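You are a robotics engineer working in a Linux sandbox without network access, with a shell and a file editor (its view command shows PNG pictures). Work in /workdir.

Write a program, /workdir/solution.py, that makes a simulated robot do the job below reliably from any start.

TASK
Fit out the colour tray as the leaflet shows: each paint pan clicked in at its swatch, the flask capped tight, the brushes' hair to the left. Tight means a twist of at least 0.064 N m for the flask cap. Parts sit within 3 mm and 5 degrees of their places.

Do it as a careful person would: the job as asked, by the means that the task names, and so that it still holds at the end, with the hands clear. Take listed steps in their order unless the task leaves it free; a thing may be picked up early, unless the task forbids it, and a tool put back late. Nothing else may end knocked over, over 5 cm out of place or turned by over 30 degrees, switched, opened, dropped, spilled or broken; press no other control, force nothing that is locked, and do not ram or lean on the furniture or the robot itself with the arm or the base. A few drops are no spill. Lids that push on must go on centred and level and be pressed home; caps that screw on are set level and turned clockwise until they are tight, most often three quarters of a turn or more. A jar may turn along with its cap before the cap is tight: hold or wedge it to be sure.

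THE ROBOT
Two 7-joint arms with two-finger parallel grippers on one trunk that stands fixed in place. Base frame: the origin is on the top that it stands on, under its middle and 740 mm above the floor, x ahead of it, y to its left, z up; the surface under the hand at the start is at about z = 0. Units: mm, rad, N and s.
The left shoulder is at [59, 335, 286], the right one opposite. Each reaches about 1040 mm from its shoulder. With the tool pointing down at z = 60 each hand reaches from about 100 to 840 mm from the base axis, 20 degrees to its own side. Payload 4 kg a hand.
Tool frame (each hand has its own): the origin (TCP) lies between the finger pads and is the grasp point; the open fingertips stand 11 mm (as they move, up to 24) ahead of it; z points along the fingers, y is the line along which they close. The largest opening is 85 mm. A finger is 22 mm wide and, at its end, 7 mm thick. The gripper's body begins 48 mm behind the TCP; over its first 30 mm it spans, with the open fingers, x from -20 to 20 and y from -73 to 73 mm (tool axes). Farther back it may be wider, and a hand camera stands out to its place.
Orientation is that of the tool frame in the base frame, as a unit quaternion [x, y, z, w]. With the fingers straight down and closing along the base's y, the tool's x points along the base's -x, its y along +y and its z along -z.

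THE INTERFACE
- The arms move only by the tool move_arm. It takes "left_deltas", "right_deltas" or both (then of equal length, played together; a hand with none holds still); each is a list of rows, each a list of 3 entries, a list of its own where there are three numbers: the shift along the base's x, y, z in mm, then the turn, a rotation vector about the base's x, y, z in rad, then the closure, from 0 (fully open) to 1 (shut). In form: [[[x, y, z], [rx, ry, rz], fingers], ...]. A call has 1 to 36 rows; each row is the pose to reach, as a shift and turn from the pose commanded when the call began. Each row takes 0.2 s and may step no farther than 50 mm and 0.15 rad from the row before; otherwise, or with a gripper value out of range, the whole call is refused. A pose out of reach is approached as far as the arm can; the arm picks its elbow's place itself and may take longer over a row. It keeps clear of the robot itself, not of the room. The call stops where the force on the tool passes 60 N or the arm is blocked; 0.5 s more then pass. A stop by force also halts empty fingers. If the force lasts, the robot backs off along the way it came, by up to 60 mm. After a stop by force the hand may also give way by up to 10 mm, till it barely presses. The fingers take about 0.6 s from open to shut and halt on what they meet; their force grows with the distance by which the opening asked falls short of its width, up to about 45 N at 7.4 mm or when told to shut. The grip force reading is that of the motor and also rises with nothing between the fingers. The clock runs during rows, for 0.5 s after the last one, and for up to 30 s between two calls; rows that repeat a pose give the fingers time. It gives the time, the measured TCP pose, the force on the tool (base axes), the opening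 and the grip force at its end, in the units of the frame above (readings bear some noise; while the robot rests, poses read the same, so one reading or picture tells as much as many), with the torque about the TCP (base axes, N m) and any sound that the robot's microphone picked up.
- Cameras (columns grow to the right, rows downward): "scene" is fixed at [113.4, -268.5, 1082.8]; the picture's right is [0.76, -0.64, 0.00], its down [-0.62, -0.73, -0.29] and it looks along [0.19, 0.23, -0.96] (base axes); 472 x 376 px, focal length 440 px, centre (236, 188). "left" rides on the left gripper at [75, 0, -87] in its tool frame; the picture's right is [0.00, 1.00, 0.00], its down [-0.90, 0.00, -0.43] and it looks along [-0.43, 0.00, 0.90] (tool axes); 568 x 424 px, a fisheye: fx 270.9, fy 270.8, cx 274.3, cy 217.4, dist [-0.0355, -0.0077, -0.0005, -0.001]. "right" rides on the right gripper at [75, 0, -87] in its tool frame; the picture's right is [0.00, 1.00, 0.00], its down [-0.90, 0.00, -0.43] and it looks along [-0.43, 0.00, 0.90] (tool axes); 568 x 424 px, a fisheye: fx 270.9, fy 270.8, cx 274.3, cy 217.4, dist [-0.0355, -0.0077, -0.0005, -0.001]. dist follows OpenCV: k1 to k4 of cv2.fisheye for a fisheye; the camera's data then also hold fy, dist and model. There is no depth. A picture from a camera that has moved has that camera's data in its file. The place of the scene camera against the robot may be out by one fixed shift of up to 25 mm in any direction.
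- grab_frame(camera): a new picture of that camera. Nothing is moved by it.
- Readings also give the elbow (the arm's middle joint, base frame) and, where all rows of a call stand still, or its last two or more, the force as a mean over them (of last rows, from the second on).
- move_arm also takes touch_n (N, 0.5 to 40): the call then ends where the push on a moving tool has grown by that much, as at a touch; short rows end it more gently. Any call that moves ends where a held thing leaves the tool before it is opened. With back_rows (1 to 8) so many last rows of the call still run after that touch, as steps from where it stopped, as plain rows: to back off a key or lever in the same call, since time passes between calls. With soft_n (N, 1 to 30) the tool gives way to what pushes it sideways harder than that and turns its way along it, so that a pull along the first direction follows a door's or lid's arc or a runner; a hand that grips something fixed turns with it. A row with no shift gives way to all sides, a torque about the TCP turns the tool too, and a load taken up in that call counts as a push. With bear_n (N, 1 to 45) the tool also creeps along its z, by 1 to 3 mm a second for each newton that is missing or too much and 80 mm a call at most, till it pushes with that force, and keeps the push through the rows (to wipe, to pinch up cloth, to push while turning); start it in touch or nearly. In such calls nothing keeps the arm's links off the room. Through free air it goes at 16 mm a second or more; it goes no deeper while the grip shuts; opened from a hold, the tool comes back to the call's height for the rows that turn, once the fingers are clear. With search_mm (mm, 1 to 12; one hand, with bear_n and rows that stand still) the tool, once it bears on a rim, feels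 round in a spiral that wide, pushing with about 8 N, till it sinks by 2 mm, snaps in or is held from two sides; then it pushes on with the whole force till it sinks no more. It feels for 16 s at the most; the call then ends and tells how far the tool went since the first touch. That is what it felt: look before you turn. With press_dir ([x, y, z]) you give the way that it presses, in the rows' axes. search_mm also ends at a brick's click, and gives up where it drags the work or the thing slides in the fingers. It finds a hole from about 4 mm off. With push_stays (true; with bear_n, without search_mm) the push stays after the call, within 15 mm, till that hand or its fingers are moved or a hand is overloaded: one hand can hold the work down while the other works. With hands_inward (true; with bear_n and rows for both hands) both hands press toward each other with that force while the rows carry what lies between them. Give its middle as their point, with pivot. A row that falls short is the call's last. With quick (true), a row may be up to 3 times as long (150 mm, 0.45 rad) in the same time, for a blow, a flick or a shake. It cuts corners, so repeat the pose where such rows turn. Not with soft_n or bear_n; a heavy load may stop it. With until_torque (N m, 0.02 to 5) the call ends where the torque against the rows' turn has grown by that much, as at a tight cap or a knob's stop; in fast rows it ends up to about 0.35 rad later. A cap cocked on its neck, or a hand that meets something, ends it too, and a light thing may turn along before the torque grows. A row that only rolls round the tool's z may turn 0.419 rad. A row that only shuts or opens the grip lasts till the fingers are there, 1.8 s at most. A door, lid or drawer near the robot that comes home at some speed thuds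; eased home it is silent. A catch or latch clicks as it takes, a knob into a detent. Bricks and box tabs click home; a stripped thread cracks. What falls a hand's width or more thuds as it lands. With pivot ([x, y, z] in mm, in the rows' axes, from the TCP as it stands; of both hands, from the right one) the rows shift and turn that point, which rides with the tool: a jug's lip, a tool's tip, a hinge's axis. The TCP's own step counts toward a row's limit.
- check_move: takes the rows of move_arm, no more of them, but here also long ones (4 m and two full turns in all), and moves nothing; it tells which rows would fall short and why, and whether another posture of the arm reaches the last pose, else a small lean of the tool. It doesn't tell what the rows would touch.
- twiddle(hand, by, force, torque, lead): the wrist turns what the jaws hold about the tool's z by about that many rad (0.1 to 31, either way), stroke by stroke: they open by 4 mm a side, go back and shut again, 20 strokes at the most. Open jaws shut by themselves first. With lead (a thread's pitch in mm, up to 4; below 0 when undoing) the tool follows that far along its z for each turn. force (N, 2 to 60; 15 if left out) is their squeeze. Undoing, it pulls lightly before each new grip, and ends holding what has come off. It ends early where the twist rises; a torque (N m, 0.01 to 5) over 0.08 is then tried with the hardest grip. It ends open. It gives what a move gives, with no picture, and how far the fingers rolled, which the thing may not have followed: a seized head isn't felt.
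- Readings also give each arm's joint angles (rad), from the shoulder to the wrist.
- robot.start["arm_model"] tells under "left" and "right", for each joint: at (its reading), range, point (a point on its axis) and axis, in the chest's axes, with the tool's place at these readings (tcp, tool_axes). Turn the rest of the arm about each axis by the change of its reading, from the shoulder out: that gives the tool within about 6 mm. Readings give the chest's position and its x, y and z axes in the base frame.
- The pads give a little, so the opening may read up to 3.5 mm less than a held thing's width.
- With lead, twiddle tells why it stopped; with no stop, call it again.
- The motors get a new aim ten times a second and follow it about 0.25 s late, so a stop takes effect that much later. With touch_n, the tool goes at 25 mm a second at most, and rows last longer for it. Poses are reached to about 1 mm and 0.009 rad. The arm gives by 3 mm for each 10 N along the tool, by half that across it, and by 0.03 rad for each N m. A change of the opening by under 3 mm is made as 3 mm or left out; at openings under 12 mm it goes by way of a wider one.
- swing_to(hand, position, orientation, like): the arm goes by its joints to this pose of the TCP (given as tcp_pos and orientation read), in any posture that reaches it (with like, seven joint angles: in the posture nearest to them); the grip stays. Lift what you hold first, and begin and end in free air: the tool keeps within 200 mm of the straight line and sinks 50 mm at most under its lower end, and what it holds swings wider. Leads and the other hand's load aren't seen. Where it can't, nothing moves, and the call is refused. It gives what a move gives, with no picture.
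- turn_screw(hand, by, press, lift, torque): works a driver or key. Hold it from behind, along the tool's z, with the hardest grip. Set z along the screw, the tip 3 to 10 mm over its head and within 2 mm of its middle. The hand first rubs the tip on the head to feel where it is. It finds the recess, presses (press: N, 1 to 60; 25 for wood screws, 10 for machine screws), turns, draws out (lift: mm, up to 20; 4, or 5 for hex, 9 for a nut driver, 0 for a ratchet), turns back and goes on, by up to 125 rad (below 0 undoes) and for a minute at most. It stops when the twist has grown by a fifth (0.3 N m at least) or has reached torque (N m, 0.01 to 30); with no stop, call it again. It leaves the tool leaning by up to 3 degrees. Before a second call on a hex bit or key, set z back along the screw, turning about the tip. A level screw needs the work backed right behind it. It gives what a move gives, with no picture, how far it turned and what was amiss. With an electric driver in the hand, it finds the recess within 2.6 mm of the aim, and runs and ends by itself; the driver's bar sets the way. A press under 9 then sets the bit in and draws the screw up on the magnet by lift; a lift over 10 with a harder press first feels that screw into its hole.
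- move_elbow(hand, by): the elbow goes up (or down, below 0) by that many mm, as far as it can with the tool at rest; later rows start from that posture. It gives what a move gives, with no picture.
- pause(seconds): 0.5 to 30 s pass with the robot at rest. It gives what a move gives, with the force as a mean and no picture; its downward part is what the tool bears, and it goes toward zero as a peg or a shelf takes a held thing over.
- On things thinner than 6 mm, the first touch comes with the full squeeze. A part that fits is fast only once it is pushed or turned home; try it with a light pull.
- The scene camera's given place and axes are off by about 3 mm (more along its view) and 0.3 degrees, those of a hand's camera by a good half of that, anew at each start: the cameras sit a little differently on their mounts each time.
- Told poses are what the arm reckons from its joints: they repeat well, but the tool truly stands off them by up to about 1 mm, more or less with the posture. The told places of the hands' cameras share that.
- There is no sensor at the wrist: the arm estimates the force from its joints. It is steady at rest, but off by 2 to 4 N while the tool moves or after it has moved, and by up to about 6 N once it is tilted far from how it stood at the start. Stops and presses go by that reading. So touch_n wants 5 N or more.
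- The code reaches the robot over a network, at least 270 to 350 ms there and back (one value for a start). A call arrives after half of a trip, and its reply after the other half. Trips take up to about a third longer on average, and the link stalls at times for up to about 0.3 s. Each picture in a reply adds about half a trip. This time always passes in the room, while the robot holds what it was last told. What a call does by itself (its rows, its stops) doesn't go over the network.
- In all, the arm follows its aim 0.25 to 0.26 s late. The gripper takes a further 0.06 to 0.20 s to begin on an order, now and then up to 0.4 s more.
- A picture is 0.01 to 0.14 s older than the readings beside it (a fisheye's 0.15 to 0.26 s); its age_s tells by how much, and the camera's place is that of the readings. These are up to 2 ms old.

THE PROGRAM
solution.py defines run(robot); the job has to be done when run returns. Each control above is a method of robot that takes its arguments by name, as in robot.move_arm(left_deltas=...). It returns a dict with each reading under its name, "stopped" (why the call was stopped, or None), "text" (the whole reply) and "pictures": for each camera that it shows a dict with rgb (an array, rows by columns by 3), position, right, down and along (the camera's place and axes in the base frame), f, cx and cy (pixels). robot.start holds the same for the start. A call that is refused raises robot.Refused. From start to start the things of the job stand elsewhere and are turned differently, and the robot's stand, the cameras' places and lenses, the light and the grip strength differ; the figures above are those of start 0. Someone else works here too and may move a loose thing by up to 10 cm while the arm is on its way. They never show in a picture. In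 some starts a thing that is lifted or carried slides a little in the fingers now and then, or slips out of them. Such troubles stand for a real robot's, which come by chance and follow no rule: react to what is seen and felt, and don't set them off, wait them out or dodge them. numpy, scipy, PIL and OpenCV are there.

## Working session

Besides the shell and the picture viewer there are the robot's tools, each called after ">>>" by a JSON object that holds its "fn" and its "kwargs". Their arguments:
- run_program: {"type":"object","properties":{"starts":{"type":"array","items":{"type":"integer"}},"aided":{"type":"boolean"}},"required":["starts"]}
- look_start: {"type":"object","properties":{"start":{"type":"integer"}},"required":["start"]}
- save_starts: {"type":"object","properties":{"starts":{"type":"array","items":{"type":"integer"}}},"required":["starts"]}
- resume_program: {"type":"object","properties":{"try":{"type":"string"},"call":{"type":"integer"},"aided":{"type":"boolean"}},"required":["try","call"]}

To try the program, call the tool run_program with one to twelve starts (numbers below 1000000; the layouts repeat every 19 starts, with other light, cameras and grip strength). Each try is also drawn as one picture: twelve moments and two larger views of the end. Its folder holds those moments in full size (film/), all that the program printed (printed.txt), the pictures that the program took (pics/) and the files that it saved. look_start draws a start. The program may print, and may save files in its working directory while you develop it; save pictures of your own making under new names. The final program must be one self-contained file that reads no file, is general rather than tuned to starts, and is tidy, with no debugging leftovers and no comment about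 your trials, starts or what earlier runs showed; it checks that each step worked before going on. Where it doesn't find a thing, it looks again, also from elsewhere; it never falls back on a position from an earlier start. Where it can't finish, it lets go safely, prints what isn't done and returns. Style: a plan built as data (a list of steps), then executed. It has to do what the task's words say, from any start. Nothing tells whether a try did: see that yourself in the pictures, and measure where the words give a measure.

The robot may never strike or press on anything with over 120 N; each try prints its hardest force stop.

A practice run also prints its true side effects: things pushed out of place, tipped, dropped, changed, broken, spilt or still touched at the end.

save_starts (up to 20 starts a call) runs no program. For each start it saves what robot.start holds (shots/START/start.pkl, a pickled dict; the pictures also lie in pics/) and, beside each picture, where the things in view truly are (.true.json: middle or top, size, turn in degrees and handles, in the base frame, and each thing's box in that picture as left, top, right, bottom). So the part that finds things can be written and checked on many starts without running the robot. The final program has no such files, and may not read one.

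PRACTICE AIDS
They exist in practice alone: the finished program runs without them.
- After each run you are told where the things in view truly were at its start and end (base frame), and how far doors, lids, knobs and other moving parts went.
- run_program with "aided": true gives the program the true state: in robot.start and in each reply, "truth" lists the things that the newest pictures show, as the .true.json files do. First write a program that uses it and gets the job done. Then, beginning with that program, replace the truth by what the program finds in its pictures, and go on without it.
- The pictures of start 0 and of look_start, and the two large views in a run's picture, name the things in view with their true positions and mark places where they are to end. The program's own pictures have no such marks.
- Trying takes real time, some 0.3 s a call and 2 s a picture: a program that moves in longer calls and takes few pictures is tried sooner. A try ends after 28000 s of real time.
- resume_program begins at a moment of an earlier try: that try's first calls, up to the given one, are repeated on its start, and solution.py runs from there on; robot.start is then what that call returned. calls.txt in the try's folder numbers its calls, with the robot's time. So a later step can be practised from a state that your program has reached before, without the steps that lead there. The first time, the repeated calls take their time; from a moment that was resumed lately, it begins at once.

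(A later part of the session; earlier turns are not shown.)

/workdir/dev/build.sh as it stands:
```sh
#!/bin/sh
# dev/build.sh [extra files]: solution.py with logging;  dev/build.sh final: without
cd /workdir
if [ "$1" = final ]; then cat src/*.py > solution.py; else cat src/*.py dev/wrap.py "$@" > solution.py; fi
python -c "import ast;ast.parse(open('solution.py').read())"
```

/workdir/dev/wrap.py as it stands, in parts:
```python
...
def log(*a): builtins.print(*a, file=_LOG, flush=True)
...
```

View /workdir/start0/pics/000_scene.png

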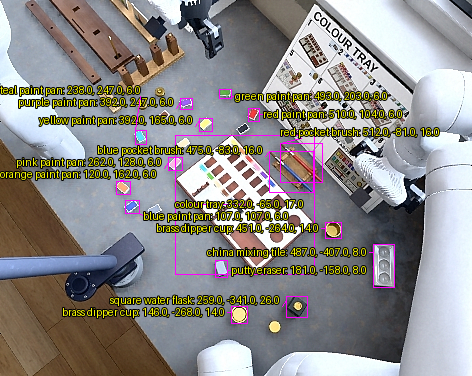

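```bash
cd /workdir && dev/build.sh
```

```text
(no output)
```

>>> {"fn": "run_program", "kwargs": {"starts": [0,4], "aided": true}}

```text
start 0: the program ran to its end; ended at 1028 s after 459 calls; force stops 0; side effects: none; picture: runs/015_start0/film.png
truly, at the start (base frame, mm): colour tray middle [332.0, -65.0, 17.0], turned -90.0 degrees; square water flask middle [259.0, -341.0, 26.0], turned -76.0 degrees; brass dipper cup middle [451.0, -264.0, 14.0], turned -44.0 degrees; brass dipper cup middle [146.0, -268.0, 14.0], turned -165.0 degrees; putty eraser middle [181.0, -158.0, 8.0], turned -20.0 degrees; china mixing tile middle [487.0, -407.0, 8.0], turned -135.0 degrees; red pocket brush middle [512.0, -81.0, 16.0], turned -86.0 degrees; blue pocket brush middle [475.0, -83.0, 16.0], turned -86.0 degrees; yellow paint pan middle [392.0, 165.0, 6.0], turned -83.0 degrees; orange paint pan middle [120.0, 162.0, 6.0], turned 12.0 degrees; red paint pan middle [510.0, 104.0, 6.0], turned 114.0 degrees; pink paint pan middle [262.0, 128.0, 6.0], turned -79.0 degrees; purple paint pan middle [392.0, 247.0, 6.0], turned 70.0 degrees; blue paint pan middle [107.0, 107.0, 6.0], turned -91.0 degrees; teal paint pan middle [238.0, 247.0, 6.0], turned 172.0 degrees; green paint pan middle [493.0, 203.0, 6.0], turned -136.0 degrees
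truly, at the end (base frame, mm): colour tray middle [326.0, -49.0, 17.0], turned -89.0 degrees; square water flask middle [387.0, -110.0, 40.0], turned -1.0 degrees; brass dipper cup middle [389.0, -170.0, 28.0], turned -43.0 degrees; brass dipper cup middle [331.0, -171.0, 28.0], turned -74.0 degrees; putty eraser middle [329.0, -111.0, 22.0], turned 91.0 degrees; china mixing tile middle [268.0, -148.0, 24.0], turned -89.0 degrees; red pocket brush middle [275.0, 3.0, 29.0], turned -89.0 degrees; blue pocket brush middle [246.0, 3.0, 30.0], turned -89.0 degrees; yellow paint pan middle [392.0, 165.0, 6.0], turned -83.0 degrees; orange paint pan middle [379.0, 55.0, 20.0], turned -89.0 degrees; red paint pan middle [379.0, 26.0, 20.0], turned 91.0 degrees; pink paint pan middle [380.0, -3.0, 20.0], turned -89.0 degrees; purple paint pan middle [380.0, -32.0, 20.0], turned 91.0 degrees; blue paint pan middle [381.0, -61.0, 21.0], turned -89.0 degrees; teal paint pan middle [324.0, 83.0, 21.0], turned 91.0 degrees; green paint pan middle [325.0, 54.0, 21.0], turned -89.0 degrees
yellow pan: from near, this is another one
yellow pan: it was not found
orange pan: it is not where it was seen
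mixing tile: it is not where it was seen
mixing tile: it is not where it was seen
mixing tile: the right hand did not arrive: stopped in row 4 (right hand): the held thing left the tool; the commanded pose is now the measured one
back cup: it is not where it was seen
back cup: it is not where it was seen
front cup: it is not where it was seen
front cup: it is not where it was seen
front cup: it is not where it was seen
front cup: it is not where it was seen
flask: the right hand did not arrive: stopped in row 4 (right hand): the held thing left the tool; the commanded pose is now the measured one
not done: ['yellow pan']

start 4: the program ran to its end; ended at 886 s after 396 calls; force stops 0; side effects: none; picture: runs/015_start4/film.png
truly, at the start (base frame, mm): colour tray middle [346.0, -140.0, 17.0], turned -91.0 degrees; square water flask middle [325.0, -355.0, 26.0], turned -96.0 degrees; brass dipper cup middle [490.0, -262.0, 14.0], turned -28.0 degrees; brass dipper cup middle [372.0, -415.0, 14.0], turned 60.0 degrees; putty eraser middle [126.0, -210.0, 8.0], turned 89.0 degrees; china mixing tile middle [455.0, -402.0, 8.0], turned 76.0 degrees; red pocket brush middle [519.0, -130.0, 16.0], turned -90.0 degrees; blue pocket brush middle [482.0, -130.0, 16.0], turned -90.0 degrees; yellow paint pan middle [259.0, 50.0, 6.0], turned -95.0 degrees; orange paint pan middle [107.0, 89.0, 6.0], turned -27.0 degrees; red paint pan middle [514.0, 77.0, 6.0], turned -71.0 degrees; pink paint pan middle [373.0, 137.0, 6.0], turned -111.0 degrees; purple paint pan middle [486.0, 176.0, 6.0], turned -47.0 degrees; blue paint pan middle [190.0, -23.0, 6.0], turned -90.0 degrees; teal paint pan middle [327.0, 185.0, 6.0], turned 110.0 degrees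; green paint pan middle [436.0, 109.0, 6.0], turned -99.0 degrees
truly, at the end (base frame, mm): colour tray middle [341.0, -146.0, 17.0], turned -92.0 degrees; square water flask middle [400.0, -210.0, 40.0], turned -4.0 degrees; brass dipper cup middle [398.0, -270.0, 28.0], turned 151.0 degrees; brass dipper cup middle [340.0, -269.0, 28.0], turned 80.0 degrees; putty eraser middle [342.0, -209.0, 22.0], turned 89.0 degrees; china mixing tile middle [140.0, 40.0, 8.0], turned 150.0 degrees; red pocket brush middle [293.0, -91.0, 29.0], turned -92.0 degrees; blue pocket brush middle [264.0, -91.0, 29.0], turned -92.0 degrees; yellow paint pan middle [259.0, 50.0, 6.0], turned -95.0 degrees; orange paint pan middle [399.0, -45.0, 20.0], turned -91.0 degrees; red paint pan middle [398.0, -74.0, 20.0], turned -91.0 degrees; pink paint pan middle [398.0, -103.0, 21.0], turned 88.0 degrees; purple paint pan middle [397.0, -132.0, 20.0], turned -92.0 degrees; blue paint pan middle [396.0, -161.0, 20.0], turned -91.0 degrees; teal paint pan middle [346.0, -14.0, 20.0], turned 88.0 degrees; green paint pan middle [345.0, -43.0, 20.0], turned -91.0 degrees
yellow pan: from near, this is another one
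yellow pan: it was not found
teal pan: it is not where it was seen
mixing tile: it is not where it was seen
flask: it is not where it was seen
not done: ['yellow pan', 'mixing tile']
```

View /workdir/runs/015_start0/film.png

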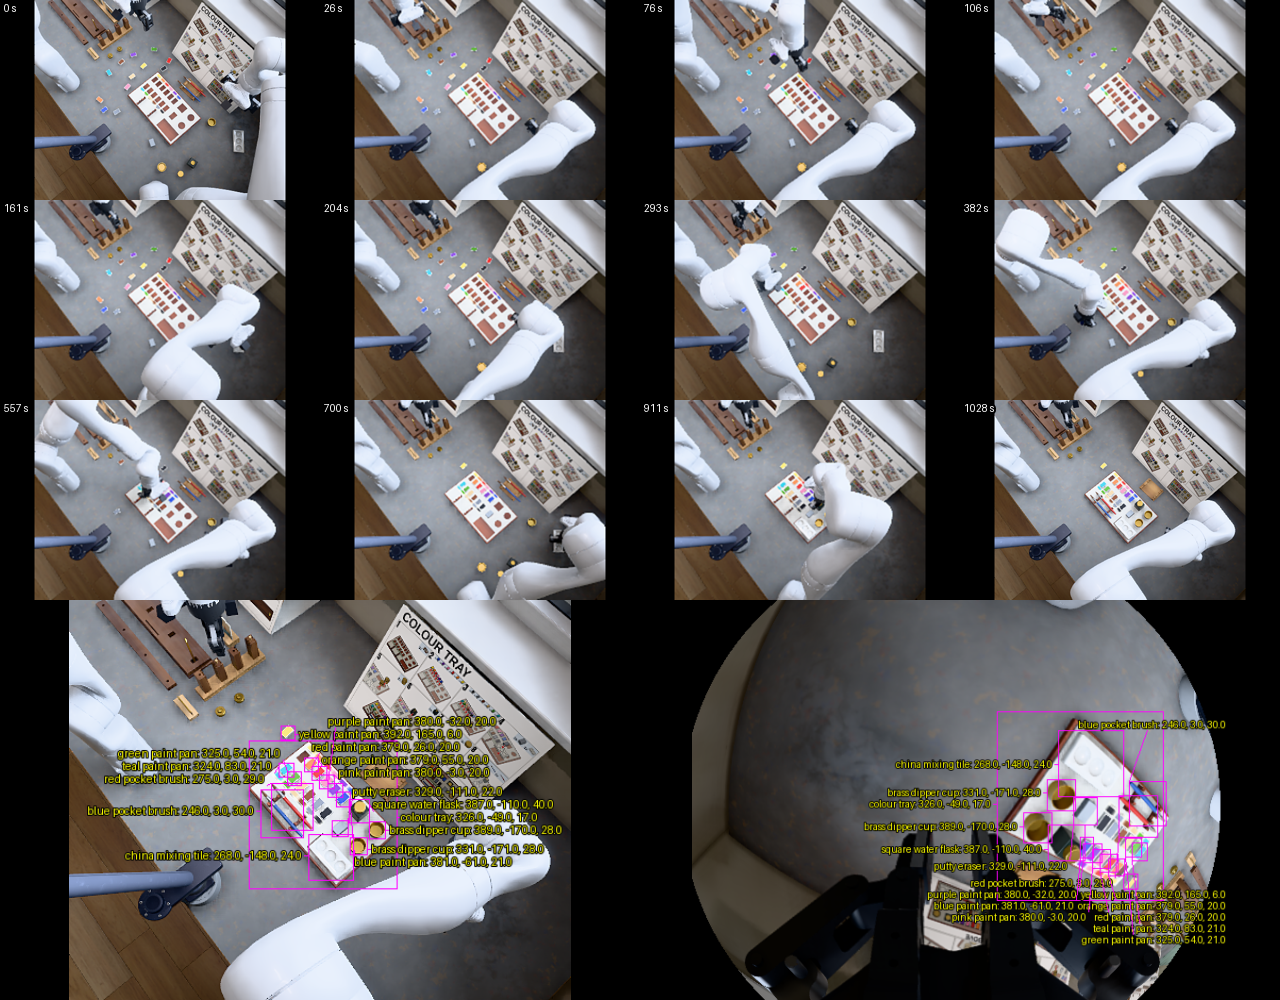

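```bash
cd /workdir; wc runs/015_start0/log.txt; head -75 runs/015_start0/log.txt | cut -c1-420
```

```text
  628 12869 70307 runs/015_start0/log.txt
#1 2.4 r move_elbow0 {'hand': 'right', 'by': 150} [ 477.8 -260.1  320.7] [-0.1 -0.1] w 85.1 F [ 0.1  0.2 -1.2] Mz 0.04  ['right hand out of reach, approached as far as the arm can: row 1']
#2 4.8 r 7  [ 296.2 -371.1  239.2] [-45.   0.] w 85.1 F [ 0.2 -1.3 -0.4] Mz 0.06  
#3 pic right [('colour t', [332.0, -65.0, 17.0], -90.0, 0)]
#4 7.3 r 6  [ 297.  -372.4  240.4] [-79.8 -10.1] w 85.1 F [-0.2 -0.1 -0.7] Mz 0.07  
#5 pic right [('colour t', [332.0, -65.0, 17.0], -90.0, 0)]
#6 10.6 r 9  [ 289.6 -136.9  190.2] [-30.   25.1] w 85.1 F [-0.4 -0.5  0.6] Mz 0.1  
#7 pic right [('colour t', [332.0, -65.0, 17.0], -90.0, 0)]
   tray True share 0.94 seen 0.70 dz -1.4
#8 14.3 r 6  [ 252.7 -100.6  189.8] [-54.9   0.2] w 85.1 F [-0.3 -0.4 -1.3] Mz -0.07  
#9 pic right [('colour t', [332.0, -65.0, 17.0], -90.0, 0)]
   tray True share 0.92 seen 0.95 dz -2.1
#10 18.9 r 15  [ 355.1 -278.1  239.8] [-170.2    9.8] w 85.1 F [ 0.2 -0.4 -0.4] Mz 0.07  
#11 pic right [('colour t', [332.0, -65.0, 17.0], -90.0, 0)]
   tray True share 0.86 seen 0.94 dz -1.6
#12 21.1 r 3  [ 360.6 -330.1  240.4] [-179.8    0.2] w 85.1 F [-0.8  0.1 -0.8] Mz 0.1  
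#13 23.4 l 7  [295.4 371.5 240.1] [45.2 -0. ] w 85.1 F [ 1.  -1.6  0.3] Mz 0.2  
#14 pic left [('colour t', [332.0, -65.0, 17.0], -90.0, 0)]
#15 25.9 l 6  [297.2 371.7 239.8] [ 79.6 -10.1] w 85.1 F [0.4 0.8 1.7] Mz 0.0  
#16 pic left [('colour t', [332.0, -65.0, 17.0], -90.0, 0)]
#17 29.1 l 9  [289.8 137.4 190.6] [30.1 25.1] w 85.1 F [-0.6 -1.5  0.8] Mz 0.02  
#18 pic left [('colour t', [332.0, -65.0, 17.0], -90.0, 0)]
   tray True share 1.00 seen 0.78 dz 2.8
#19 31.8 l 6  [253.3 100.3 189.2] [54.9  0.1] w 85.1 F [1.  0.4 1.4] Mz 0.0  
#20 pic left [('colour t', [332.0, -65.0, 17.0], -90.0, 0)]
   tray True share 1.00 seen 0.84 dz 2.5
#21 36.3 l 15  [355.5 278.3 241. ] [-189.9   10. ] w 85.1 F [ 1.7 -0.8  1.5] Mz 0.16  
#22 pic left [('colour t', [332.0, -65.0, 17.0], -90.0, 0)]
   tray True share 0.97 seen 0.96 dz 1.5
   things yellow  391,164 q96/6; orange  119,162 q75/3; red pan 509,104 q85/4; pink pa 261,128 q74/4; purple  391,247 q95/5; blue pa 106,107 q91/3; teal pa 237,247 q100/5; green p 491,203 q93/3; buff pa 312,157 q84/6; umber p 320,254 q87/4; grey pa 147,62 q82/4; black p 461,90 q72/3; eraser 182,-158 q100/4; mixing  486,-407 q93/2; back cu 450,-265 q110/4; front c 146,-268 q104/3; flask 258,-341 q92/3; flask c 191,-34
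   mounts [array([-0.8,  1.9, -1.1, -3.8,  1.2, -0.4]), array([ 2.4, -0.6,  2.3, -0.4,  1.1,  1. ])] [331.9 -64.3   0. ] -89.5
== yellow pan cpu 13
   take [391.7 164.5   0. ] 95.5 q0.97 6 left w 30 lean 0 direct
#24 50.7 l 14  [391.3 163.8  51.3] [-264.6   -0.2] w 46.2 F [-0.1  0.3  1.4] Mz 0.08  
#25 pic left [('colour t', [332.0, -65.0, 17.0], -90.0, 0), ('yellow p', [392.0, 165.0, 6.0], -83.0, 0)]
   sight ('[392.2 165.2   0. ] 96.3', 'share 1.00', array([50., 65., 34.]))
!! yellow pan: from near, this is another one
#26 52.5 l 1  [391.5 163.8  51.5] [-264.6   -0.2] w 57.4 F [0.1 0.4 1.2] Mz 0.07  
#27 53.8 l 2  [390.8 164.2 111. ] [-264.6   -0.1] w 57.4 F [ 0.5 -1.1  1.7] Mz 0.04  
#28 55.5 l 4  [391.  164.2 208.7] [-264.6   -0.2] w 85.1 F [ 1.  -0.8  1.1] Mz 0.11  
#29 pic left [('colour t', [332.0, -65.0, 17.0], -90.0, 0), ('yellow p', [392.0, 165.0, 6.0], -83.0, 0)]
   tray True share 0.99 seen 0.44 dz 0.3
   things orange  119,162 q78/4; red pan 509,104 q92/5; pink pa 261,128 q77/5; purple  391,247 q94/6; blue pa 106,107 q92/4; teal pa 237,247 q100/5; green p 491,203 q94/4; buff pa 312,157 q86/7; umber p 320,254 q88/5; grey pa 147,62 q83/5; black p 461,90 q78/4; eraser 182,-158 q100/4; mixing  486,-407 q93/2; back cu 450,-265 q110/4; front c 146,-268 q104/3; flask 258,-341 q92/3; flask c 191,-343 q113/3; red bru 516,-
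#30 61.2 l 9  [448.  295.6 240. ] [30.   5.3] w 85.1 F [ 0.8 -0.2  0.6] Mz 0.1  
#31 pic left [('colour t', [332.0, -65.0, 17.0], -90.0, 0), ('yellow p', [392.0, 165.0, 6.0], -83.0, 0)]
   things orange  119,162 q78/4; red pan 509,104 q94/6; pink pa 261,128 q77/5; purple  391,247 q96/7; blue pa 106,107 q92/4; teal pa 237,247 q101/6; green p 491,203 q97/5; buff pa 312,157 q88/8; umber p 320,254 q88/6; grey pa 147,62 q83/5; black p 461,90 q80/5; eraser 182,-158 q100/4; mixing  486,-407 q93/2; back cu 450,-265 q110/4; front c 146,-268 q104/3; flask 258,-341 q92/3; flask c 191,-343 q113/3; red bru 516,-
#32 64.8 l 5  [306.7 286.9 190.9] [25. 25.] w 85.1 F [ 0.1 -0.4  1.4] Mz 0.04  
#33 pic left [('colour t', [332.0, -65.0, 17.0], -90.0, 0), ('yellow p', [392.0, 165.0, 6.0], -83.0, 0)]
   things orange  119,162 q82/5; red pan 509,104 q94/6; pink pa 261,128 q79/6; purple  391,247 q97/8; blue pa 106,107 q93/5; teal pa 237,247 q102/7; green p 491,203 q97/5; buff pa 312,157 q91/9; umber p 320,254 q88/7; grey pa 147,62 q83/6; black p 461,90 q82/6; eraser 182,-158 q102/5; mixing  486,-407 q93/2; back cu 450,-265 q110/4; front c 146,-268 q104/3; flask 258,-341 q92/3; flask c 191,-343 q113/3; red bru 516,-
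#34 69.3 l 9  [149.1  85.9 188.9] [-35.1  25. ] w 85.1 F [ 1.5 -0.3  1.9] Mz 0.01  
#35 pic left [('colour t', [332.0, -65.0, 17.0], -90.0, 0), ('yellow p', [392.0, 165.0, 6.0], -83.0, 0)]
   things orange  119,162 q90/6; red pan 509,104 q94/6; pink pa 261,128 q79/6; purple  391,247 q97/8; blue pa 106,107 q95/6; teal pa 237,247 q103/8; green p 491,203 q97/5; buff pa 312,157 q91/9; umber p 320,254 q89/8; grey pa 147,62 q85/7; black p 461,90 q82/6; eraser 182,-158 q102/5; mixing  486,-407 q93/2; back cu 450,-265 q110/4; front c 146,-268 q104/3; flask 258,-341 q92/3; flask c 191,-343 q113/3; red bru 516,-
#36 73.3 l move_elbow0 {'hand': 'left', 'by': 150} [149.2  85.9 189.7] [-35.1  25. ] w 85.1 F [ 1.7 -0.3  0.1] Mz -0.13  ['left hand out of reach, approached as far as the arm can: row 1']
#37 75.7 l 7  [381.9  60.  240.4] [-5.  -0.2] w 85.1 F [ 0.2 -2.2  0. ] Mz 0.09  
#38 pic left [('colour t', [332.0, -65.0, 17.0], -90.0, 0), ('yellow p', [392.0, 165.0, 6.0], -83.0, 0)]
   things orange  119,162 q90/6; red pan 509,104 q96/7; pink pa 261,128 q80/7; purple  391,247 q97/9; blue pa 106,107 q95/6; teal pa 237,247 q103/9; green p 491,203 q98/6; buff pa 312,157 q92/10; umber p 320,254 q89/9; grey pa 147,62 q85/7; black p 461,90 q84/7; eraser 182,-158 q106/6; mixing  486,-407 q93/2; back cu 450,-265 q110/5; front c 146,-268 q104/3; flask 258,-341 q92/3; flask c 191,-343 q113/3; red bru 516,
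#39 80.5 l 8  [101.5  93.6 199. ] [25.1 -0. ] w 85.1 F [1.4 0.1 1. ] Mz 0.17  
#40 pic left [('colour t', [332.0, -65.0, 17.0], -90.0, 0), ('yellow p', [392.0, 165.0, 6.0], -83.0, 0)]
   things orange  119,162 q92/7; red pan 509,104 q96/7; pink pa 261,128 q81/8; purple  391,247 q97/9; blue pa 106,107 q100/7; teal pa 237,247 q104/10; green p 491,203 q98/6; buff pa 312,157 q93/11; umber p 320,254 q89/9; grey pa 147,62 q88/8; black p 461,90 q84/7; eraser 182,-158 q106/7; mixing  486,-407 q93/2; back cu 450,-265 q109/6; front c 146,-268 q104/3; flask 258,-341 q92/3; flask c 191,-343 q113/3; red bru 51
#41 89.3 l 31  [389.9 330.2 200.3] [-89.9  10.2] w 85.1 F [ 0.4 -0.5  0.4] Mz 0.02  
#42 pic left [('colour t', [332.0, -65.0, 17.0], -90.0, 0), ('yellow p', [392.0, 165.0, 6.0], -83.0, 0)]
   things orange  119,162 q92/7; red pan 509,104 q96/7; pink pa 261,128 q81/8; purple  391,247 q98/10; blue pa 106,107 q100/7; teal pa 237,247 q104/10; green p 491,203 q98/6; buff pa 312,157 q93/11; umber p 320,254 q89/10; grey pa 147,62 q88/8; black p 461,90 q84/7; eraser 182,-158 q106/7; mixing  486,-407 q93/2; back cu 450,-265 q109/6; front c 146,-268 q104/3; flask 258,-341 q92/3; flask c 191,-343 q113/3; red bru 
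#43 96.7 l 23  [299.8 330.1 200.2] [-270.   -15.1] w 85.1 F [ 0.4 -0.7  0.3] Mz -0.09  
#44 pic left [('colour t', [332.0, -65.0, 17.0], -90.0, 0), ('yellow p', [392.0, 165.0, 6.0], -83.0, 0)]
   things orange  119,162 q92/7; red pan 509,104 q96/7; pink pa 261,128 q81/8; purple  391,247 q101/11; blue pa 106,107 q100/7; teal pa 237,247 q104/11; green p 491,203 q98/6; buff pa 312,157 q93/11; umber p 320,254 q90/11; grey pa 147,62 q88/8; black p 461,90 q84/7; eraser 182,-158 q106/7; mixing  486,-407 q93/2; back cu 450,-265 q109/6; front c 146,-268 q104/3; flask 258,-341 q92/3; flask c 191,-343 q113/3; red bru
#45 100.7 l 7  [436.2 192.  220.2] [-230.2    9.8] w 85.1 F [2.  0.7 0.3] Mz 0.07  
#46 pic left [('colour t', [332.0, -65.0, 17.0], -90.0, 0), ('yellow p', [392.0, 165.0, 6.0], -83.0, 0)]
   things orange  119,162 q92/7; red pan 509,104 q98/8; pink pa 261,128 q81/8; purple  391,247 q101/12; blue pa 106,107 q100/7; teal pa 237,247 q104/11; green p 491,203 q98/7; buff pa 312,157 q93/11; umber p 320,254 q90/12; grey pa 147,62 q88/9; black p 461,90 q86/8; eraser 182,-158 q107/8; mixing  486,-407 q93/2; back cu 450,-265 q109/6; front c 146,-268 q104/3; flask 258,-341 q92/3; flask c 191,-343 q113/3; red bru
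#47 106.2 l 12  [296.2 372.2 239.8] [45.  0.] w 85.1 F [ 0.9 -1.3  0. ] Mz 0.16  
#48 pic left [('colour t', [332.0, -65.0, 17.0], -90.0, 0), ('yellow p', [392.0, 165.0, 6.0], -83.0, 0)]
   things orange  119,162 q92/7; red pan 509,104 q99/9; pink pa 261,128 q84/9; purple  391,247 q101/13; blue pa 106,107 q100/7; teal pa 237,247 q105/12; green p 491,203 q99/8; buff pa 312,157 q93/12; umber p 320,254 q90/13; grey pa 147,62 q88/9; black p 461,90 q87/9; eraser 182,-158 q107/8; mixing  486,-407 q93/2; back cu 450,-265 q109/6; front c 146,-268 q104/3; flask 258,-341 q92/3; flask c 191,-343 q113/3; red bru
#49 110.2 l 6  [296.7 371.9 240.2] [80.1 -9.8] w 85.1 F [ 1.  -1.1  1.1] Mz 0.04  
#50 pic left [('colour t', [332.0, -65.0, 17.0], -90.0, 0), ('yellow p', [392.0, 165.0, 6.0], -83.0, 0)]
   things orange  119,162 q92/7; red pan 509,104 q99/9; pink pa 261,128 q84/9; purple  391,247 q102/14; blue pa 106,107 q100/7; teal pa 237,247 q106/13; green p 491,203 q100/9; buff pa 312,157 q93/12; umber p 320,254 q92/14; grey pa 147,62 q88/9; black p 461,90 q87/9; eraser 182,-158 q107/8; mixing  486,-407 q93/2; back cu 450,-265 q109/6; front c 146,-268 q104/3; flask 258,-341 q92/3; flask c 191,-343 q113/3; red br
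#51 114.5 l 9  [289.3 137.2 189.9] [30.  24.8] w 85.1 F [-0.5  0.5  0.3] Mz 0.11  
#52 pic left [('colour t', [332.0, -65.0, 17.0], -90.0, 0), ('yellow p', [392.0, 165.0, 6.0], -83.0, 0)]
```

```bash
cd /workdir && cat > dev/sl.sh <<'EOF'
#!/bin/sh
# dev/sl.sh run 'step pattern' [n]: compact log of one step
awk -v p="^== $2" '$0 ~ /^== / {on = ($0 ~ p)} on' runs/$1/log.txt | grep -v '^   things' | sed -e "s/('colour t', [^)]*),* *//" -e 's/ pic \(left\|right\)/ pic/' -e 's/Mz [-0-9.]* *//' -e 's/  */ /g' -e "s/'//g" -e 's/stopped in row/row/' -e 's/ (\(left\|right\) hand)//' | cut -c1-${W:-210} | head -${3:-200}
EOF
chmod +x dev/sl.sh; grep -E '^==|take' runs/015_start0/log.txt | paste - - | cut -c1-120 | head -5; dev/sl.sh 015_start0 'orange'; dev/sl.sh 015_start0 'red pan'; dev/sl.sh 015_start0 'mixing'
```

```text
== yellow pan cpu 13	   take [391.7 164.5   0. ] 95.5 q0.97 6 left w 30 lean 0 direct
== orange pan cpu 60	   take [119.4 162.2   0. ] 10.8 q0.97 13 right w 30 lean 0 direct
   take [ 38.2 121.4   0. ] 27.6 q0.94 2 right w 30 lean -23 staged	   take [140. 180.   0.] -30.0 q1.05 2 right w 30 le
== red pan cpu 64	   take [509.8 104.6   0. ] 116.2 q1.02 14 right w 30 lean 0 direct
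== pink pan cpu 65	   take [261.3 128.7   0. ] 104.3 q0.81 16 right w 30 lean 0 direct
== orange pan cpu 60
 take [119.4 162.2 0. ] 10.8 q0.97 13 right w 30 lean 0 direct
#85 208.9 r 20 [120.3 162.1 51.9] [-169.4 -0.2] w 45.9 F [-1.1 -1.7 0. ] 
#86 pic [(orange p, [36.0, 122.0, 6.0], 29.0, 0)]
 sight None
!! orange pan: it is not where it was seen
#87 210.7 r 1 [120.3 162.2 52.3] [-169.4 -0.2] w 57.4 F [-1. -1.7 0. ] 
#88 211.9 r 2 [120. 162.6 109.6] [-169.4 -0.1] w 57.4 F [-0.7 -1.3 -0.9] 
#89 213.6 r 4 [119.2 162. 210. ] [-169.4 -0.2] w 85.1 F [ 0.7 -1.6 -0.3] 
#90 pic [(orange p, [36.0, 122.0, 6.0], 29.0, 0)]
 tray True share 0.92 seen 0.43 dz 1.1
#91 219.8 r 17 [ 360.3 -330.1 240.1] [-252.3 0. ] w 85.1 F [-0.1 0.6 -0.7] 
#92 224.6 l 20 [101.3 93.6 199.5] [25.1 -0.1] w 85.1 F [ 2. -0.7 0.9] 
#93 pic [(orange p, [36.0, 122.0, 6.0], 29.0, 0)]
#94 229.8 l 11 [360.5 330.3 239.9] [-254.8 0.2] w 85.1 F [1.1 0.1 0.8] 
 take [ 38.2 121.4 0. ] 27.6 q0.94 2 right w 30 lean -23 staged
#96 234.8 r 19 [ 47.2 126. 49.9] [-152.4 -23.2] w 45.9 F [ 0. -2.2 -0.5] 
#97 pic [(orange p, [36.0, 122.0, 6.0], 29.0, 0)]
 sight ([ 38.2 121.5 0. ] 29.0, share 0.98, array([73., 41., 25.]))
#98 237.2 r 2 {touch_n: 12} [ 45.8 125.9 27.4] [-151.1 -22.9] w 45.9 F [-0.2 -1.7 0.1] 
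#99 239.1 r 1 [ 45.8 125.7 27. ] [-151.1 -22.9] w 30.0 F [-0.2 -1.7 0.2] 
#101 242.7 r 11 [147.3 175.5 47.9] [-209.8 -22.9] w 30.0 F [ 0.9 -0.2 0.9] 
#102 244.8 r 1 {touch_n: 6} [147.3 176.7 27.3] [-210.2 -22.8] w 30.0 F [ 0.4 -1.1 0. ] row 1: touch 
#103 246.0 r 1 [147.3 176.7 27.3] [-210.2 -22.8] w 40.7 F [ 0.1 -1.1 -0.5] 
#104 247.0 r 1 [146.9 175.7 62.5] [-210.2 -22.8] w 40.7 F [-0.7 -0.5 -1.1] 
#105 check right hand would fall short: row 24, 25, 26, 27 (row 24: the arm would meet the robots body; short by 2.0 mm and 1.187 rad; another posture of the arm reaches the last pose)
 take [140. 180. 0.] -30.0 q1.05 2 right w 30 lean 0 direct
#107 250.6 r 9 [140.6 180.1 51.1] [-210.1 -0.1] w 45.5 F [ 0.1 -0.4 -0.5] 
#108 pic [(orange p, [138.0, 182.0, 6.0], -30.0, 0)]
 sight ([139.6 181.5 0. ] -30.1, share 0.83, array([51., 32., 22.]))
#109 252.9 r 2 {touch_n: 12} [139.5 182.2 30. ] [-210.1 -0.1] w 45.5 F [-0.2 -0.4 -0.5] 
#110 254.6 r 1 [139.4 181.7 29.7] [-210.1 -0.1] w 30.0 F [-0.6 -0.7 -0.7] 
#111 257.7 r 11 [387.4 37.3 69.2] [-269.4 0.2] w 30.0 F [-0.4 -0.6 -1. ] 
#112 pic [(orange p, [386.0, 39.0, 45.0], -89.0, 1)]
 tray True share 0.89 seen 0.59 dz 0.0
 held [ 0.3 0. 29.7] -> [-0. -0.3 29.7] part at [387.9 37.3 39.5] -89.4 tray [332.7 -65.3 0. ] -89.6
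#113 260.0 r 2 {touch_n: 8} [386.6 38.2 49.8] [-269.7 -0.1] w 30.0 F [ 0.2 -1.2 -0.1] 
#114 264.1 r 3 {bear_n: 20, search_mm: 3.5} [387. 37.4 43.9] [-269.6 -0.2] w 30.0 F [ 0.1 -1.6 -0.4] row 3: it sank and bears again, or is held from two sides [the right tool went since the first touch: [0.4, -
#115 265.3 r 1 [387. 37.4 43.9] [-269.6 -0.2] w 40.7 F [-0.1 -1.5 -0.6] 
#116 266.4 r 1 [386.9 37.8 79.6] [-269.6 -0.3] w 40.7 F [-0.4 -1.2 -1.5] 
== red pan cpu 64
 take [509.8 104.6 0. ] 116.2 q1.02 14 right w 30 lean 0 direct
#118 269.8 r 10 [510.2 104.4 51.1] [-243.8 0.3] w 45.5 F [-0.5 -1.8 -0.3] 
#119 pic [(red pock, [512.0, -81.0, 16.0], -86.0, 9), (red pain, [510.0, 104.0, 6.0], 114.0, 0)]
 sight ([511.5 102.8 0. ] 113.5, share 0.99, array([83., 1., 31.]))
#120 272.2 r 2 {touch_n: 12} [511.2 102.3 29.4] [-246.3 0. ] w 45.5 F [-0.1 -1.3 -0.4] 
#121 274.2 r 1 [511.4 102.3 29.9] [-246.7 -0.1] w 30.0 F [ 0.6 0. -0.3] 
#122 276.4 r 7 [386.5 8.5 68.6] [-269.4 -0.1] w 30.0 F [ 0.8 -0.6 -0.9] 
#123 pic [(red pock, [512.0, -81.0, 16.0], -86.0, 9), (red pain, [386.0, 11.0, 44.0], 91.0, 0)]
 tray True share 0.94 seen 0.56 dz -0.0
 held [-0.4 0. 29.9] -> [-0.7 -0.9 29.9] part at [387.4 9.2 38.7] -89.4 tray [332.9 -65.2 0. ] -89.7
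#124 278.6 r 2 {touch_n: 8} [387.2 9. 50.3] [-269.9 0. ] w 30.0 F [-0.3 -1.2 -0.6] 
#125 282.8 r 3 {bear_n: 20, search_mm: 3.5} [386.8 8.7 44.1] [-269.4 -0.2] w 30.0 F [ 0.9 -0.8 0.4] row 3: it sank and bears again, or is held from two sides [the right tool went since the first touch: [-0.7, -
#126 284.4 r 1 [386.8 8.6 44. ] [-269.4 -0.2] w 40.7 F [ 0.4 -0.7 -0.7] 
#127 285.4 r 1 [387. 8.5 79.1] [-269.4 -0.3] w 40.7 F [-0.9 -1.5 -0.9] 
== mixing tile cpu 71
#272 671.0 l 16 [360.1 331.1 239. ] [-29.9 0. ] w 43.7 F [ 1.8 -0.7 2. ] 
 take [ 486.8 -407.5 0. ] 44.7 q1.10 8 right w 48 lean 0 direct
#274 674.0 r 9 [ 487.1 -407.5 53.5] [44.5 -0. ] w 63.6 F [ 0.2 0. -0.7] 
#275 pic [(china mi, [487.0, -407.0, 8.0], -135.0, 0)]
 sight None
!! mixing tile: it is not where it was seen
#276 675.8 r 1 [ 487.4 -407.5 53.9] [44.5 -0.1] w 74.7 F [ 0.3 0. -0.8] 
#277 677.2 r 2 [ 487.8 -408.1 110.3] [44.5 -0.1] w 74.7 F [ 0.8 -1.6 -1. ] 
#278 678.9 r 4 [ 487.9 -407.9 209.5] [44.5 -0.1] w 85.1 F [-0.3 0. -2.7] 
#279 pic [(china mi, [487.0, -407.0, 8.0], -135.0, 0)]
 tray True share 0.87 seen 0.69 dz 1.6
#280 check right hand would fall short: row 22, 23, 24, 25 (row 22: joint 6, 7 at its end (1 is at the shoulder); short by 2.0 mm and 1.047 rad; another posture of the arm reaches the last pose)
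 take [ 486.9 -408.2 0. ] 44.7 q0.88 1 right w 48 lean 0 direct
#282 683.2 r 7 [ 486.3 -408.5 53.7] [44.5 -0. ] w 64.4 F [ 0.6 -1. -0.8] 
#283 pic [(china mi, [487.0, -407.0, 8.0], -135.0, 0)]
 sight None
!! mixing tile: it is not where it was seen
#284 685.0 r 1 [ 486.6 -408.4 54.1] [44.5 -0. ] w 75.1 F [ 0.6 -1. -0.9] 
#285 686.2 r 2 [ 486.6 -407.8 110. ] [44.5 -0.3] w 75.1 F [ 0.3 -0.1 -1.6] 
#286 687.9 r 4 [ 487.2 -408.7 209.8] [44.9 0.1] w 85.1 F [ 0.4 0.2 -1.1] 
#287 pic [(china mi, [487.0, -407.0, 8.0], -135.0, 0)]
 tray True share 0.90 seen 0.66 dz 1.2
 take [ 486.5 -408.4 0. ] 44.8 q0.88 1 right w 48 lean 0 direct
#289 695.7 r 26 [ 486.3 -407.4 53.7] [-135.3 0. ] w 64.4 F [ 0.6 -0.7 -0.6] 
#290 pic [(china mi, [487.0, -407.0, 8.0], -135.0, 0)]
 sight ([ 486.9 -408.1 0. ] 45.0, share 0.86, array([-4., -2., 50.]))
#291 698.1 r 2 {touch_n: 12} [ 486.4 -408.7 27.9] [-134.8 0.1] w 64.4 F [ 0.4 -0.4 -1. ] 
#292 700.0 r 1 [ 486.8 -408.6 28.5] [-135. 0.1] w 48.1 F [-0.5 -0.8 -0.3] 
#293 701.6 r 14 [ 474.4 -363.7 74.2] [-130.3 0.1] w 40.3 F [ 1.1 -1.3 -1. ] row 4: the held thing left the tool 
!! mixing tile: the right hand did not arrive: row 4: the held thing left the tool; the commanded pose is now the measured one
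#294 702.8 r 1 [ 474.3 -363.7 74.2] [-130.3 0.1] w 51.4 F [ 1.2 -1.4 -0.9] 
#295 703.8 r 1 [ 474. -363.8 110.9] [-130.3 0.2] w 51.4 F [ 0.5 0.3 -1.8] 
#296 705.5 r 4 [ 474.7 -363.1 209.5] [-130.3 0.2] w 85.1 F [ 0.5 -1.3 -0.4] 
#297 pic [(china mi, [488.0, -406.0, 8.0], -136.0, 0)]
 tray True share 0.96 seen 0.51 dz -0.2
 take [ 487.8 -406.7 0. ] 43.7 q0.91 1 right w 48 lean 0 direct
#299 709.5 r 7 [ 486.9 -406.7 53.6] [-136.1 -0.3] w 64.4 F [ 0.5 -1.4 -1.2] 
#300 pic [(china mi, [488.0, -406.0, 8.0], -136.0, 0)]
 sight ([ 488. -406.7 0. ] 43.9, share 0.82, array([-2., -0., 50.]))
#301 712.0 r 2 {touch_n: 12} [ 488.3 -407.3 28. ] [-136.1 0.3] w 64.4 F [ 0.4 -0.5 -0.6] 
#302 714.0 r 1 [ 488.6 -407.4 28. ] [-136.1 0.3] w 48.1 F [ 0.3 -0.3 0. ] 
#303 717.6 r 14 [ 266.4 -144.2 66.8] [-90.2 -0. ] w 48.1 F [ 0.8 -0.8 -1.8] 
#304 pic [(china mi, [266.0, -144.0, 46.0], -90.0, 0)]
 tray True share 0.70 seen 0.48 dz 0.1
 held [ 0.1 -0. 28. ] -> [ 1.8 -0.3 28. ] part at [ 266.1 -142.4 38.8] -90.2 tray [325.7 -49.4 0. ] -89.7
#305 721.1 r 2 {touch_n: 7} [ 266.4 -145.2 46.7] [-89.5 -0.4] w 48.1 F [-1. -1.6 -1.1] row 2: touch 
#306 735.4 r 3 {bear_n: 10, search_mm: 3.5} [ 266. -146. 44.6] [-89.4 -2.4] w 48.1 F [ 0.8 -1.1 -1.3] row 3: it sank and bears again, or is held from two sides [the right tool went since the first touch: [-0.3,
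#307 736.5 r 1 [ 265.7 -146.2 59.3] [-89.4 -2.3] w 48.1 F [ 0.1 0.2 -1.8] 
#308 738.5 r 6 [ 266.7 -145.3 67.5] [-89.9 -0.4] w 48.1 F [ 0.2 -0.7 -1.9] 
#309 pic [(china mi, [266.0, -145.0, 47.0], -90.0, 1)]
 tray True share 0.71 seen 0.48 dz 0.5
 held [ 1.8 -0.3 28. ] -> [ 1.8 -0.3 28. ] part at [ 266.5 -143.7 39.5] -89.9 tray [325.3 -49.9 0. ] -89.5
#310 742.0 r 2 {touch_n: 7} [ 266.3 -145.5 46.6] [-89.4 0.2] w 48.1 F [-0.2 -1.5 0. ] row 2: touch 
#311 753.4 r 3 {bear_n: 10, search_mm: 3.5} [ 268.4 -147.8 44.5] [-89. -2.8] w 48.1 F [-0.2 -0.8 -0.8] row 3: it sank and bears again, or is held from two sides [the right tool went since the first touch: [2.0,
#312 754.6 r 1 [ 268.7 -147.4 44.5] [-88.9 -2.8] w 59.2 F [ 0.1 -0.5 -1. ] 
#313 755.7 r 1 [ 268.7 -147.3 79.7] [-88.9 -2.7] w 59.2 F [-1.1 -0.4 -2.1] 
```

```bash
cd /workdir && dev/sl.sh 015_start0 'back cup' | grep -v 'w 85.1' | head -30; dev/sl.sh 015_start0 'flask cpu'| grep -v 'w 85.1'; dev/sl.sh 015_start0 'flask cap'; dev/sl.sh 015_start0 'red brush'
```

```text
== back cup cpu 76
 take [ 146.4 -269. 0. ] 0.0 q1.13 12 right w 37.5 lean -30 staged
#315 760.7 r 17 [ 156.8 -269.9 65.3] [-180.1 -30.3] w 53.3 F [-0.2 -2.2 -0.4] 
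#316 pic [(brass di, [451.0, -264.0, 14.0], -44.0, 0), (brass di, [146.0, -268.0, 14.0], -165.0, 0)]
 sight ([ 145.1 -268.9 0. ] 0.0, share 0.89, array([ 74., 64., -12.]))
#317 763.5 r 2 {touch_n: 12} [ 157. -268.7 31.6] [-180.1 -29.9] w 53.3 F [ 1.3 -1. -0.6] 
#318 764.9 r 1 [ 157. -268.6 31.7] [-180.1 -29.8] w 34.8 F [ 1.3 -1.1 -0.7] 
#320 768.9 r 11 [ 352. -279.7 51.3] [-180.1 -29.8] w 34.8 F [ 0.3 -1.3 -0.2] 
#321 770.9 r 1 {touch_n: 6} [ 352.4 -279.8 31.5] [-180.1 -29.8] w 34.8 F [-0.2 -0.6 0.4] row 1: touch 
#322 772.2 r 1 [ 352.4 -279.8 31.4] [-180.1 -29.9] w 45.9 F [-0.2 -0.5 -0.3] 
#323 773.4 r 1 [ 351.7 -280.1 66.9] [-179.9 -30.3] w 45.9 F [ 0.7 -1.3 -1.8] 
 take [ 450.7 -265.4 0. ] 0.0 q1.10 17 right w 37.5 lean 0 direct
#325 777.7 r 12 [ 450.8 -265.4 68.3] [-134.9 0.2] w 54.0 F [ 0.6 -0.6 -0.2] 
#326 pic [(brass di, [451.0, -264.0, 14.0], -44.0, 0), (brass di, [341.0, -279.0, 14.0], -165.0, 0)]
 sight ([ 450.1 -265.6 0. ] 0.0, share 0.35, array([76., 63., 8.]))
!! back cup: it is not where it was seen
#327 779.5 r 1 [ 450.9 -265.4 68.5] [-135. 0.2] w 65.1 F [ 0.6 -0.6 -0.2] 
#328 780.5 r 1 [ 451. -265.2 109.9] [-135. 0.3] w 65.1 F [ 0.3 0. -2. ] 
#330 pic [(brass di, [451.0, -264.0, 14.0], -44.0, 0), (brass di, [341.0, -279.0, 14.0], -165.0, 0)]
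 tray True share 0.85 seen 0.74 dz -0.0
 take [ 340. -280. 0.] 0.0 q1.07 3 right w 37.5 lean 0 direct
#332 787.0 r 9 [ 339.6 -280.1 67.7] [-89.9 0.2] w 54.0 F [ 0.8 -0.4 0.4] 
#333 pic [(brass di, [451.0, -264.0, 14.0], -44.0, 0), (brass di, [341.0, -279.0, 14.0], -165.0, 0)]
 sight ([ 342.2 -280.2 0. ] 0.0, share 0.40, array([79., 61., -5.]))
!! back cup: it is not where it was seen
#334 788.8 r 1 [ 339.8 -280.1 67.8] [-89.9 0.2] w 65.1 F [ 0.9 -0.4 0.5] 
#335 789.9 r 1 [ 339.8 -280.1 110.9] [-89.9 0.2] w 65.1 F [ 0.5 -0.4 -1.7] 
#337 pic [(brass di, [451.0, -264.0, 14.0], -44.0, 0), (brass di, [341.0, -279.0, 14.0], -165.0, 0)]
 tray True share 1.00 seen 0.34 dz -0.3
 take [ 451. -265.7 0. ] 0.0 q1.06 2 right w 37.5 lean 0 direct
== flask cpu 87
 take [ 258.8 -341.5 0. ] 13.7 q0.94 18 right w 34 lean -16 staged
#387 865.0 r 15 [ 265.4 -340. 92.5] [-166.7 -15.9] w 50.0 F [-0.2 -0.1 -0.5] 
#388 pic [(square w, [259.0, -341.0, 26.0], -76.0, 0)]
 sight ([ 259.5 -341.5 0. ] 13.2, share 0.74, array([-43., 16., -47.]))
#389 868.5 r 2 {touch_n: 12} [ 265.9 -339.8 39.7] [-166.7 -16.2] w 50.0 F [-0.3 -0.5 -0.5] 
#390 870.4 r 1 [ 265.6 -339.7 39.8] [-166.7 -16.2] w 34.0 F [-0.3 -0.5 -0.4] 
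#392 872.8 r 5 [ 346.1 -340.8 59.3] [-179.9 -15.7] w 34.0 F [-0.5 -0.7 0. ] 
#393 874.9 r 1 {touch_n: 6} [ 346.6 -339.5 39.7] [-180. -16.2] w 34.0 F [ 0.7 -0.4 0.2] row 1: touch 
#394 876.1 r 1 [ 346.6 -339.5 39.6] [-180. -16.2] w 44.8 F [ 0.6 -0.3 -0.3] 
#395 877.2 r 1 [ 346.7 -339.5 75.1] [-180. -16.] w 44.8 F [ 0.3 0.3 -0.6] 
 take [ 340. -340. 0.] 0.0 q1.05 2 right w 34 lean 0 direct
#397 880.0 r 7 [ 340. -340.2 92.6] [-180.1 0.1] w 50.0 F [-0.2 -1.8 -0.2] 
#398 pic [(square w, [339.0, -339.0, 26.0], -90.0, 0)]
 sight ([ 339.3 -339.9 0. ] -0.0, share 0.96, array([-37., 6., -45.]))
#399 883.5 r 2 {touch_n: 12} [ 339.2 -339.4 40.6] [-180.1 0. ] w 50.0 F [ 1.3 -0.8 0.1] 
#400 885.5 r 1 [ 339.1 -339.4 40.9] [-180.1 0.1] w 34.0 F [ 1.3 -0.8 0.4] 
#401 887.0 r 17 [ 347.1 -327.9 94.7] [-173.9 -0.2] w 26.3 F [-0.3 -0.7 -0.9] row 4: the held thing left the tool 
!! flask: the right hand did not arrive: row 4: the held thing left the tool; the commanded pose is now the measured one
#402 888.6 r 1 [ 347.1 -327.7 94.6] [-174. -0.2] w 37.7 F [-0.3 -0.8 -0.9] 
#403 889.6 r 1 [ 347.1 -327.7 110.3] [-174. -0.1] w 37.7 F [ 0.3 0.1 -1.9] 
#404 891.3 r 4 [ 347.1 -327.7 210. ] [-174. -0.2] w 84.7 F [ 1.2 -0.4 -1.2] 
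#405 pic [(square w, [364.0, -350.0, 26.0], -98.0, 0)]
 tray True share 0.86 seen 0.85 dz -0.2
 take [ 364.5 -351.3 0. ] 81.7 q0.82 1 right w 34 lean 0 direct
#407 895.0 r 6 [ 364.3 -351.5 92.8] [-188.1 0.1] w 50.0 F [ 0.1 -1.1 0. ] 
#408 pic [(square w, [364.0, -350.0, 26.0], -98.0, 0)]
 sight ([ 364.6 -351.7 0. ] 81.6, share 0.96, array([-40., 1., -49.]))
#409 898.5 r 2 {touch_n: 12} [ 364.5 -352. 40.1] [-188.1 0.1] w 50.0 F [-0.1 -0.6 0.4] 
#410 900.3 r 1 [ 364.8 -352. 40.4] [-188.1 -0.2] w 34.0 F [ 0.6 -1.2 -0.4] 
#411 904.8 r 18 [ 387.3 -110.7 87.7] [-89.5 0. ] w 34.0 F [ 0.1 -0.2 -1.4] 
#412 pic [(square w, [387.0, -111.0, 74.0], 0.0, 1)]
 tray True share 0.82 seen 0.53 dz -0.3
 held [-0.2 -0. 40.4] -> [-1.1 0.1 40.4] part at [ 387.4 -111.8 47.3] -89.5 tray [326.8 -50.7 0. ] -89.0
#413 907.9 r 2 {touch_n: 7} [ 387.8 -110.7 54.4] [-89. -0.] w 34.0 F [ 0.1 -1.6 0.5] row 2: touch 
#414 909.1 r 1 [ 388.4 -111.3 54.3] [-89. -0.] w 44.8 F [-0.1 0.1 -0.2] 
#415 910.2 r 1 [ 388. -111.1 89. ] [-89. -0.] w 44.8 F [ 0.8 -0.1 -0.4] 
== flask cap cpu 89
 take [ 191.6 -343.2 0. ] 0.0 q1.24 19 right w 25.5 lean -23 staged
#417 914.7 r 15 [ 200.3 -339.5 55.5] [-157.4 -23. ] w 42.2 F [ 0. -0.1 -0.5] 
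#418 pic []
 sight ([ 190.7 -343.8 0. ] 0.0, share 1.00, array([60., 56., 25.]))
#419 917.2 r 2 {touch_n: 12} [ 198.9 -340.3 27.2] [-157.4 -23. ] w 42.2 F [ 1. -1.2 0.3] 
#420 919.2 r 1 [ 198.7 -340.3 27. ] [-157.4 -23. ] w 25.5 F [ 0.9 -1.3 0.4] 
#422 922.1 r 7 [ 349.2 -336.6 47.7] [-157.3 -22.8] w 25.5 F [ 0.2 -1. -1. ] 
#423 924.2 r 1 {touch_n: 6} [ 347.7 -336.9 27. ] [-157.5 -23.1] w 25.5 F [ 0. -0.5 0. ] row 1: touch 
#424 925.4 r 1 [ 347.6 -337. 26.9] [-157.5 -23.1] w 36.3 F [-0.1 -0.7 -0.4] 
#425 926.5 r 1 [ 347.1 -336.3 62.5] [-157.5 -23. ] w 36.3 F [ 0.2 -0.7 -1.4] 
 take [ 340. -340. 0.] 0.0 q1.05 2 right w 25.5 lean 0 direct
#427 930.1 r 9 [ 340.3 -340.3 53.3] [-157.7 -0.1] w 41.4 F [ 0. -0.8 -1. ] 
#428 pic []
 sight ([ 339.7 -340.2 0. ] 0.0, share 0.98, array([66., 62., 10.]))
#429 932.5 r 2 {touch_n: 12} [ 339.7 -339.6 27. ] [-157.3 -0.1] w 41.4 F [ 0.5 -0.6 -0.8] 
#430 934.5 r 1 [ 339.8 -339.6 27.1] [-157.3 0. ] w 25.5 F [ 0.5 -0.6 -0.9] 
#431 938.4 r 15 [ 387.8 -112. 97.8] [-89. 0.6] w 25.5 F [ 0.4 -1.8 -0.5] 
#432 pic []
 tray True share 0.83 seen 0.50 dz -0.1
 held [-0.3 -0. 27.1] -> [-0.3 -0. 27.1] part at [ 387.9 -112.1 70.7] -89.0 tray [326.8 -51.2 0. ] -89.1
#433 940.9 r 2 {touch_n: 6} [ 388. -111.4 86.3] [-89.1 -0.6] w 25.5 F [0.4 0.2 0. ] row 2: touch 
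#434 985.9 r twiddle0 {hand: right, by: 14, force: 25, torque: 0.128, lead: 2.5} [ 387.6 -110.7 85. ] [-221.1 0.3] w 38.5 F [ 0.2 -0.3 -0.4] the twist at the wrist rose to the torque asked for [fingers rolled: 
#435 987.6 r 1 [ 387.7 -110.6 85. ] [-221.1 0.3] w 25.5 F [ 0.3 -0.3 -0.3] 
#436 988.8 r 2 [ 387.7 -110.8 85.1] [-225.5 0.4] w 25.5 F [ 0.2 -2. -1.6] 
#437 990.0 r 1 [ 387.7 -110.7 85.1] [-226.5 0.4] w 38.5 F [ 0.5 -2.2 -0.7] 
#438 991.1 r 1 [ 387.4 -110.2 120.5] [-226.7 0.4] w 38.9 F [ 1.6 0.2 -1.9] 
== red brush cpu 91
 take [512.3 -83.6 11.5] -86.4 q0.77 7 right w 9 lean 0 direct
#440 994.2 r 9 [512.3 -84.1 61.6] [-266.2 -0.1] w 24.4 F [ 0.5 -1.7 -0.7] 
#441 pic [(red pock, [512.0, -81.0, 16.0], -86.0, 9), (red pain, [379.0, 26.0, 20.0], 91.0, 0)]
 sight ([512.3 -81.4 11.5] -86.0, share 0.83, array([81., 5., 13.]))
#442 996.8 r 2 {touch_n: 12} [512.3 -81.5 34.1] [-266.2 -0.1] w 24.4 F [ 1.1 -0.5 -0.9] 
#443 998.2 r 1 [512.2 -81.4 34.3] [-266.2 -0.1] w 8.9 F [ 1.2 -0.4 -0.9] 
#444 1001.5 r 12 [275.9 2.4 96.6] [-269.1 0.1] w 8.9 F [ 0.3 -0.7 -0.3] 
#445 pic [(red pock, [275.0, 3.0, 78.0], -89.0, 8), (red pain, [379.0, 26.0, 20.0], 91.0, 0)]
 tray True share 0.90 seen 0.57 dz 0.1
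 held [ 0. -0. 22.8] -> [ 0.6 -0.4 22.8] part at [276.3 1.7 73.8] -89.1 tray [326.8 -50.2 0. ] -89.1
#446 1005.2 r 2 {touch_n: 7} [276. 3.1 48.5] [-269.1 0.1] w 8.9 F [ 0. -0.8 0.1] row 2: touch 
#447 1006.6 r 1 [276. 3.1 48.4] [-269.1 0.1] w 19.6 F [ 0.2 -0.8 -0.6] 
#448 1007.7 r 1 [275.8 2.7 83.2] [-269.1 0. ] w 19.6 F [ 1.3 -0.3 -1.6] 
```

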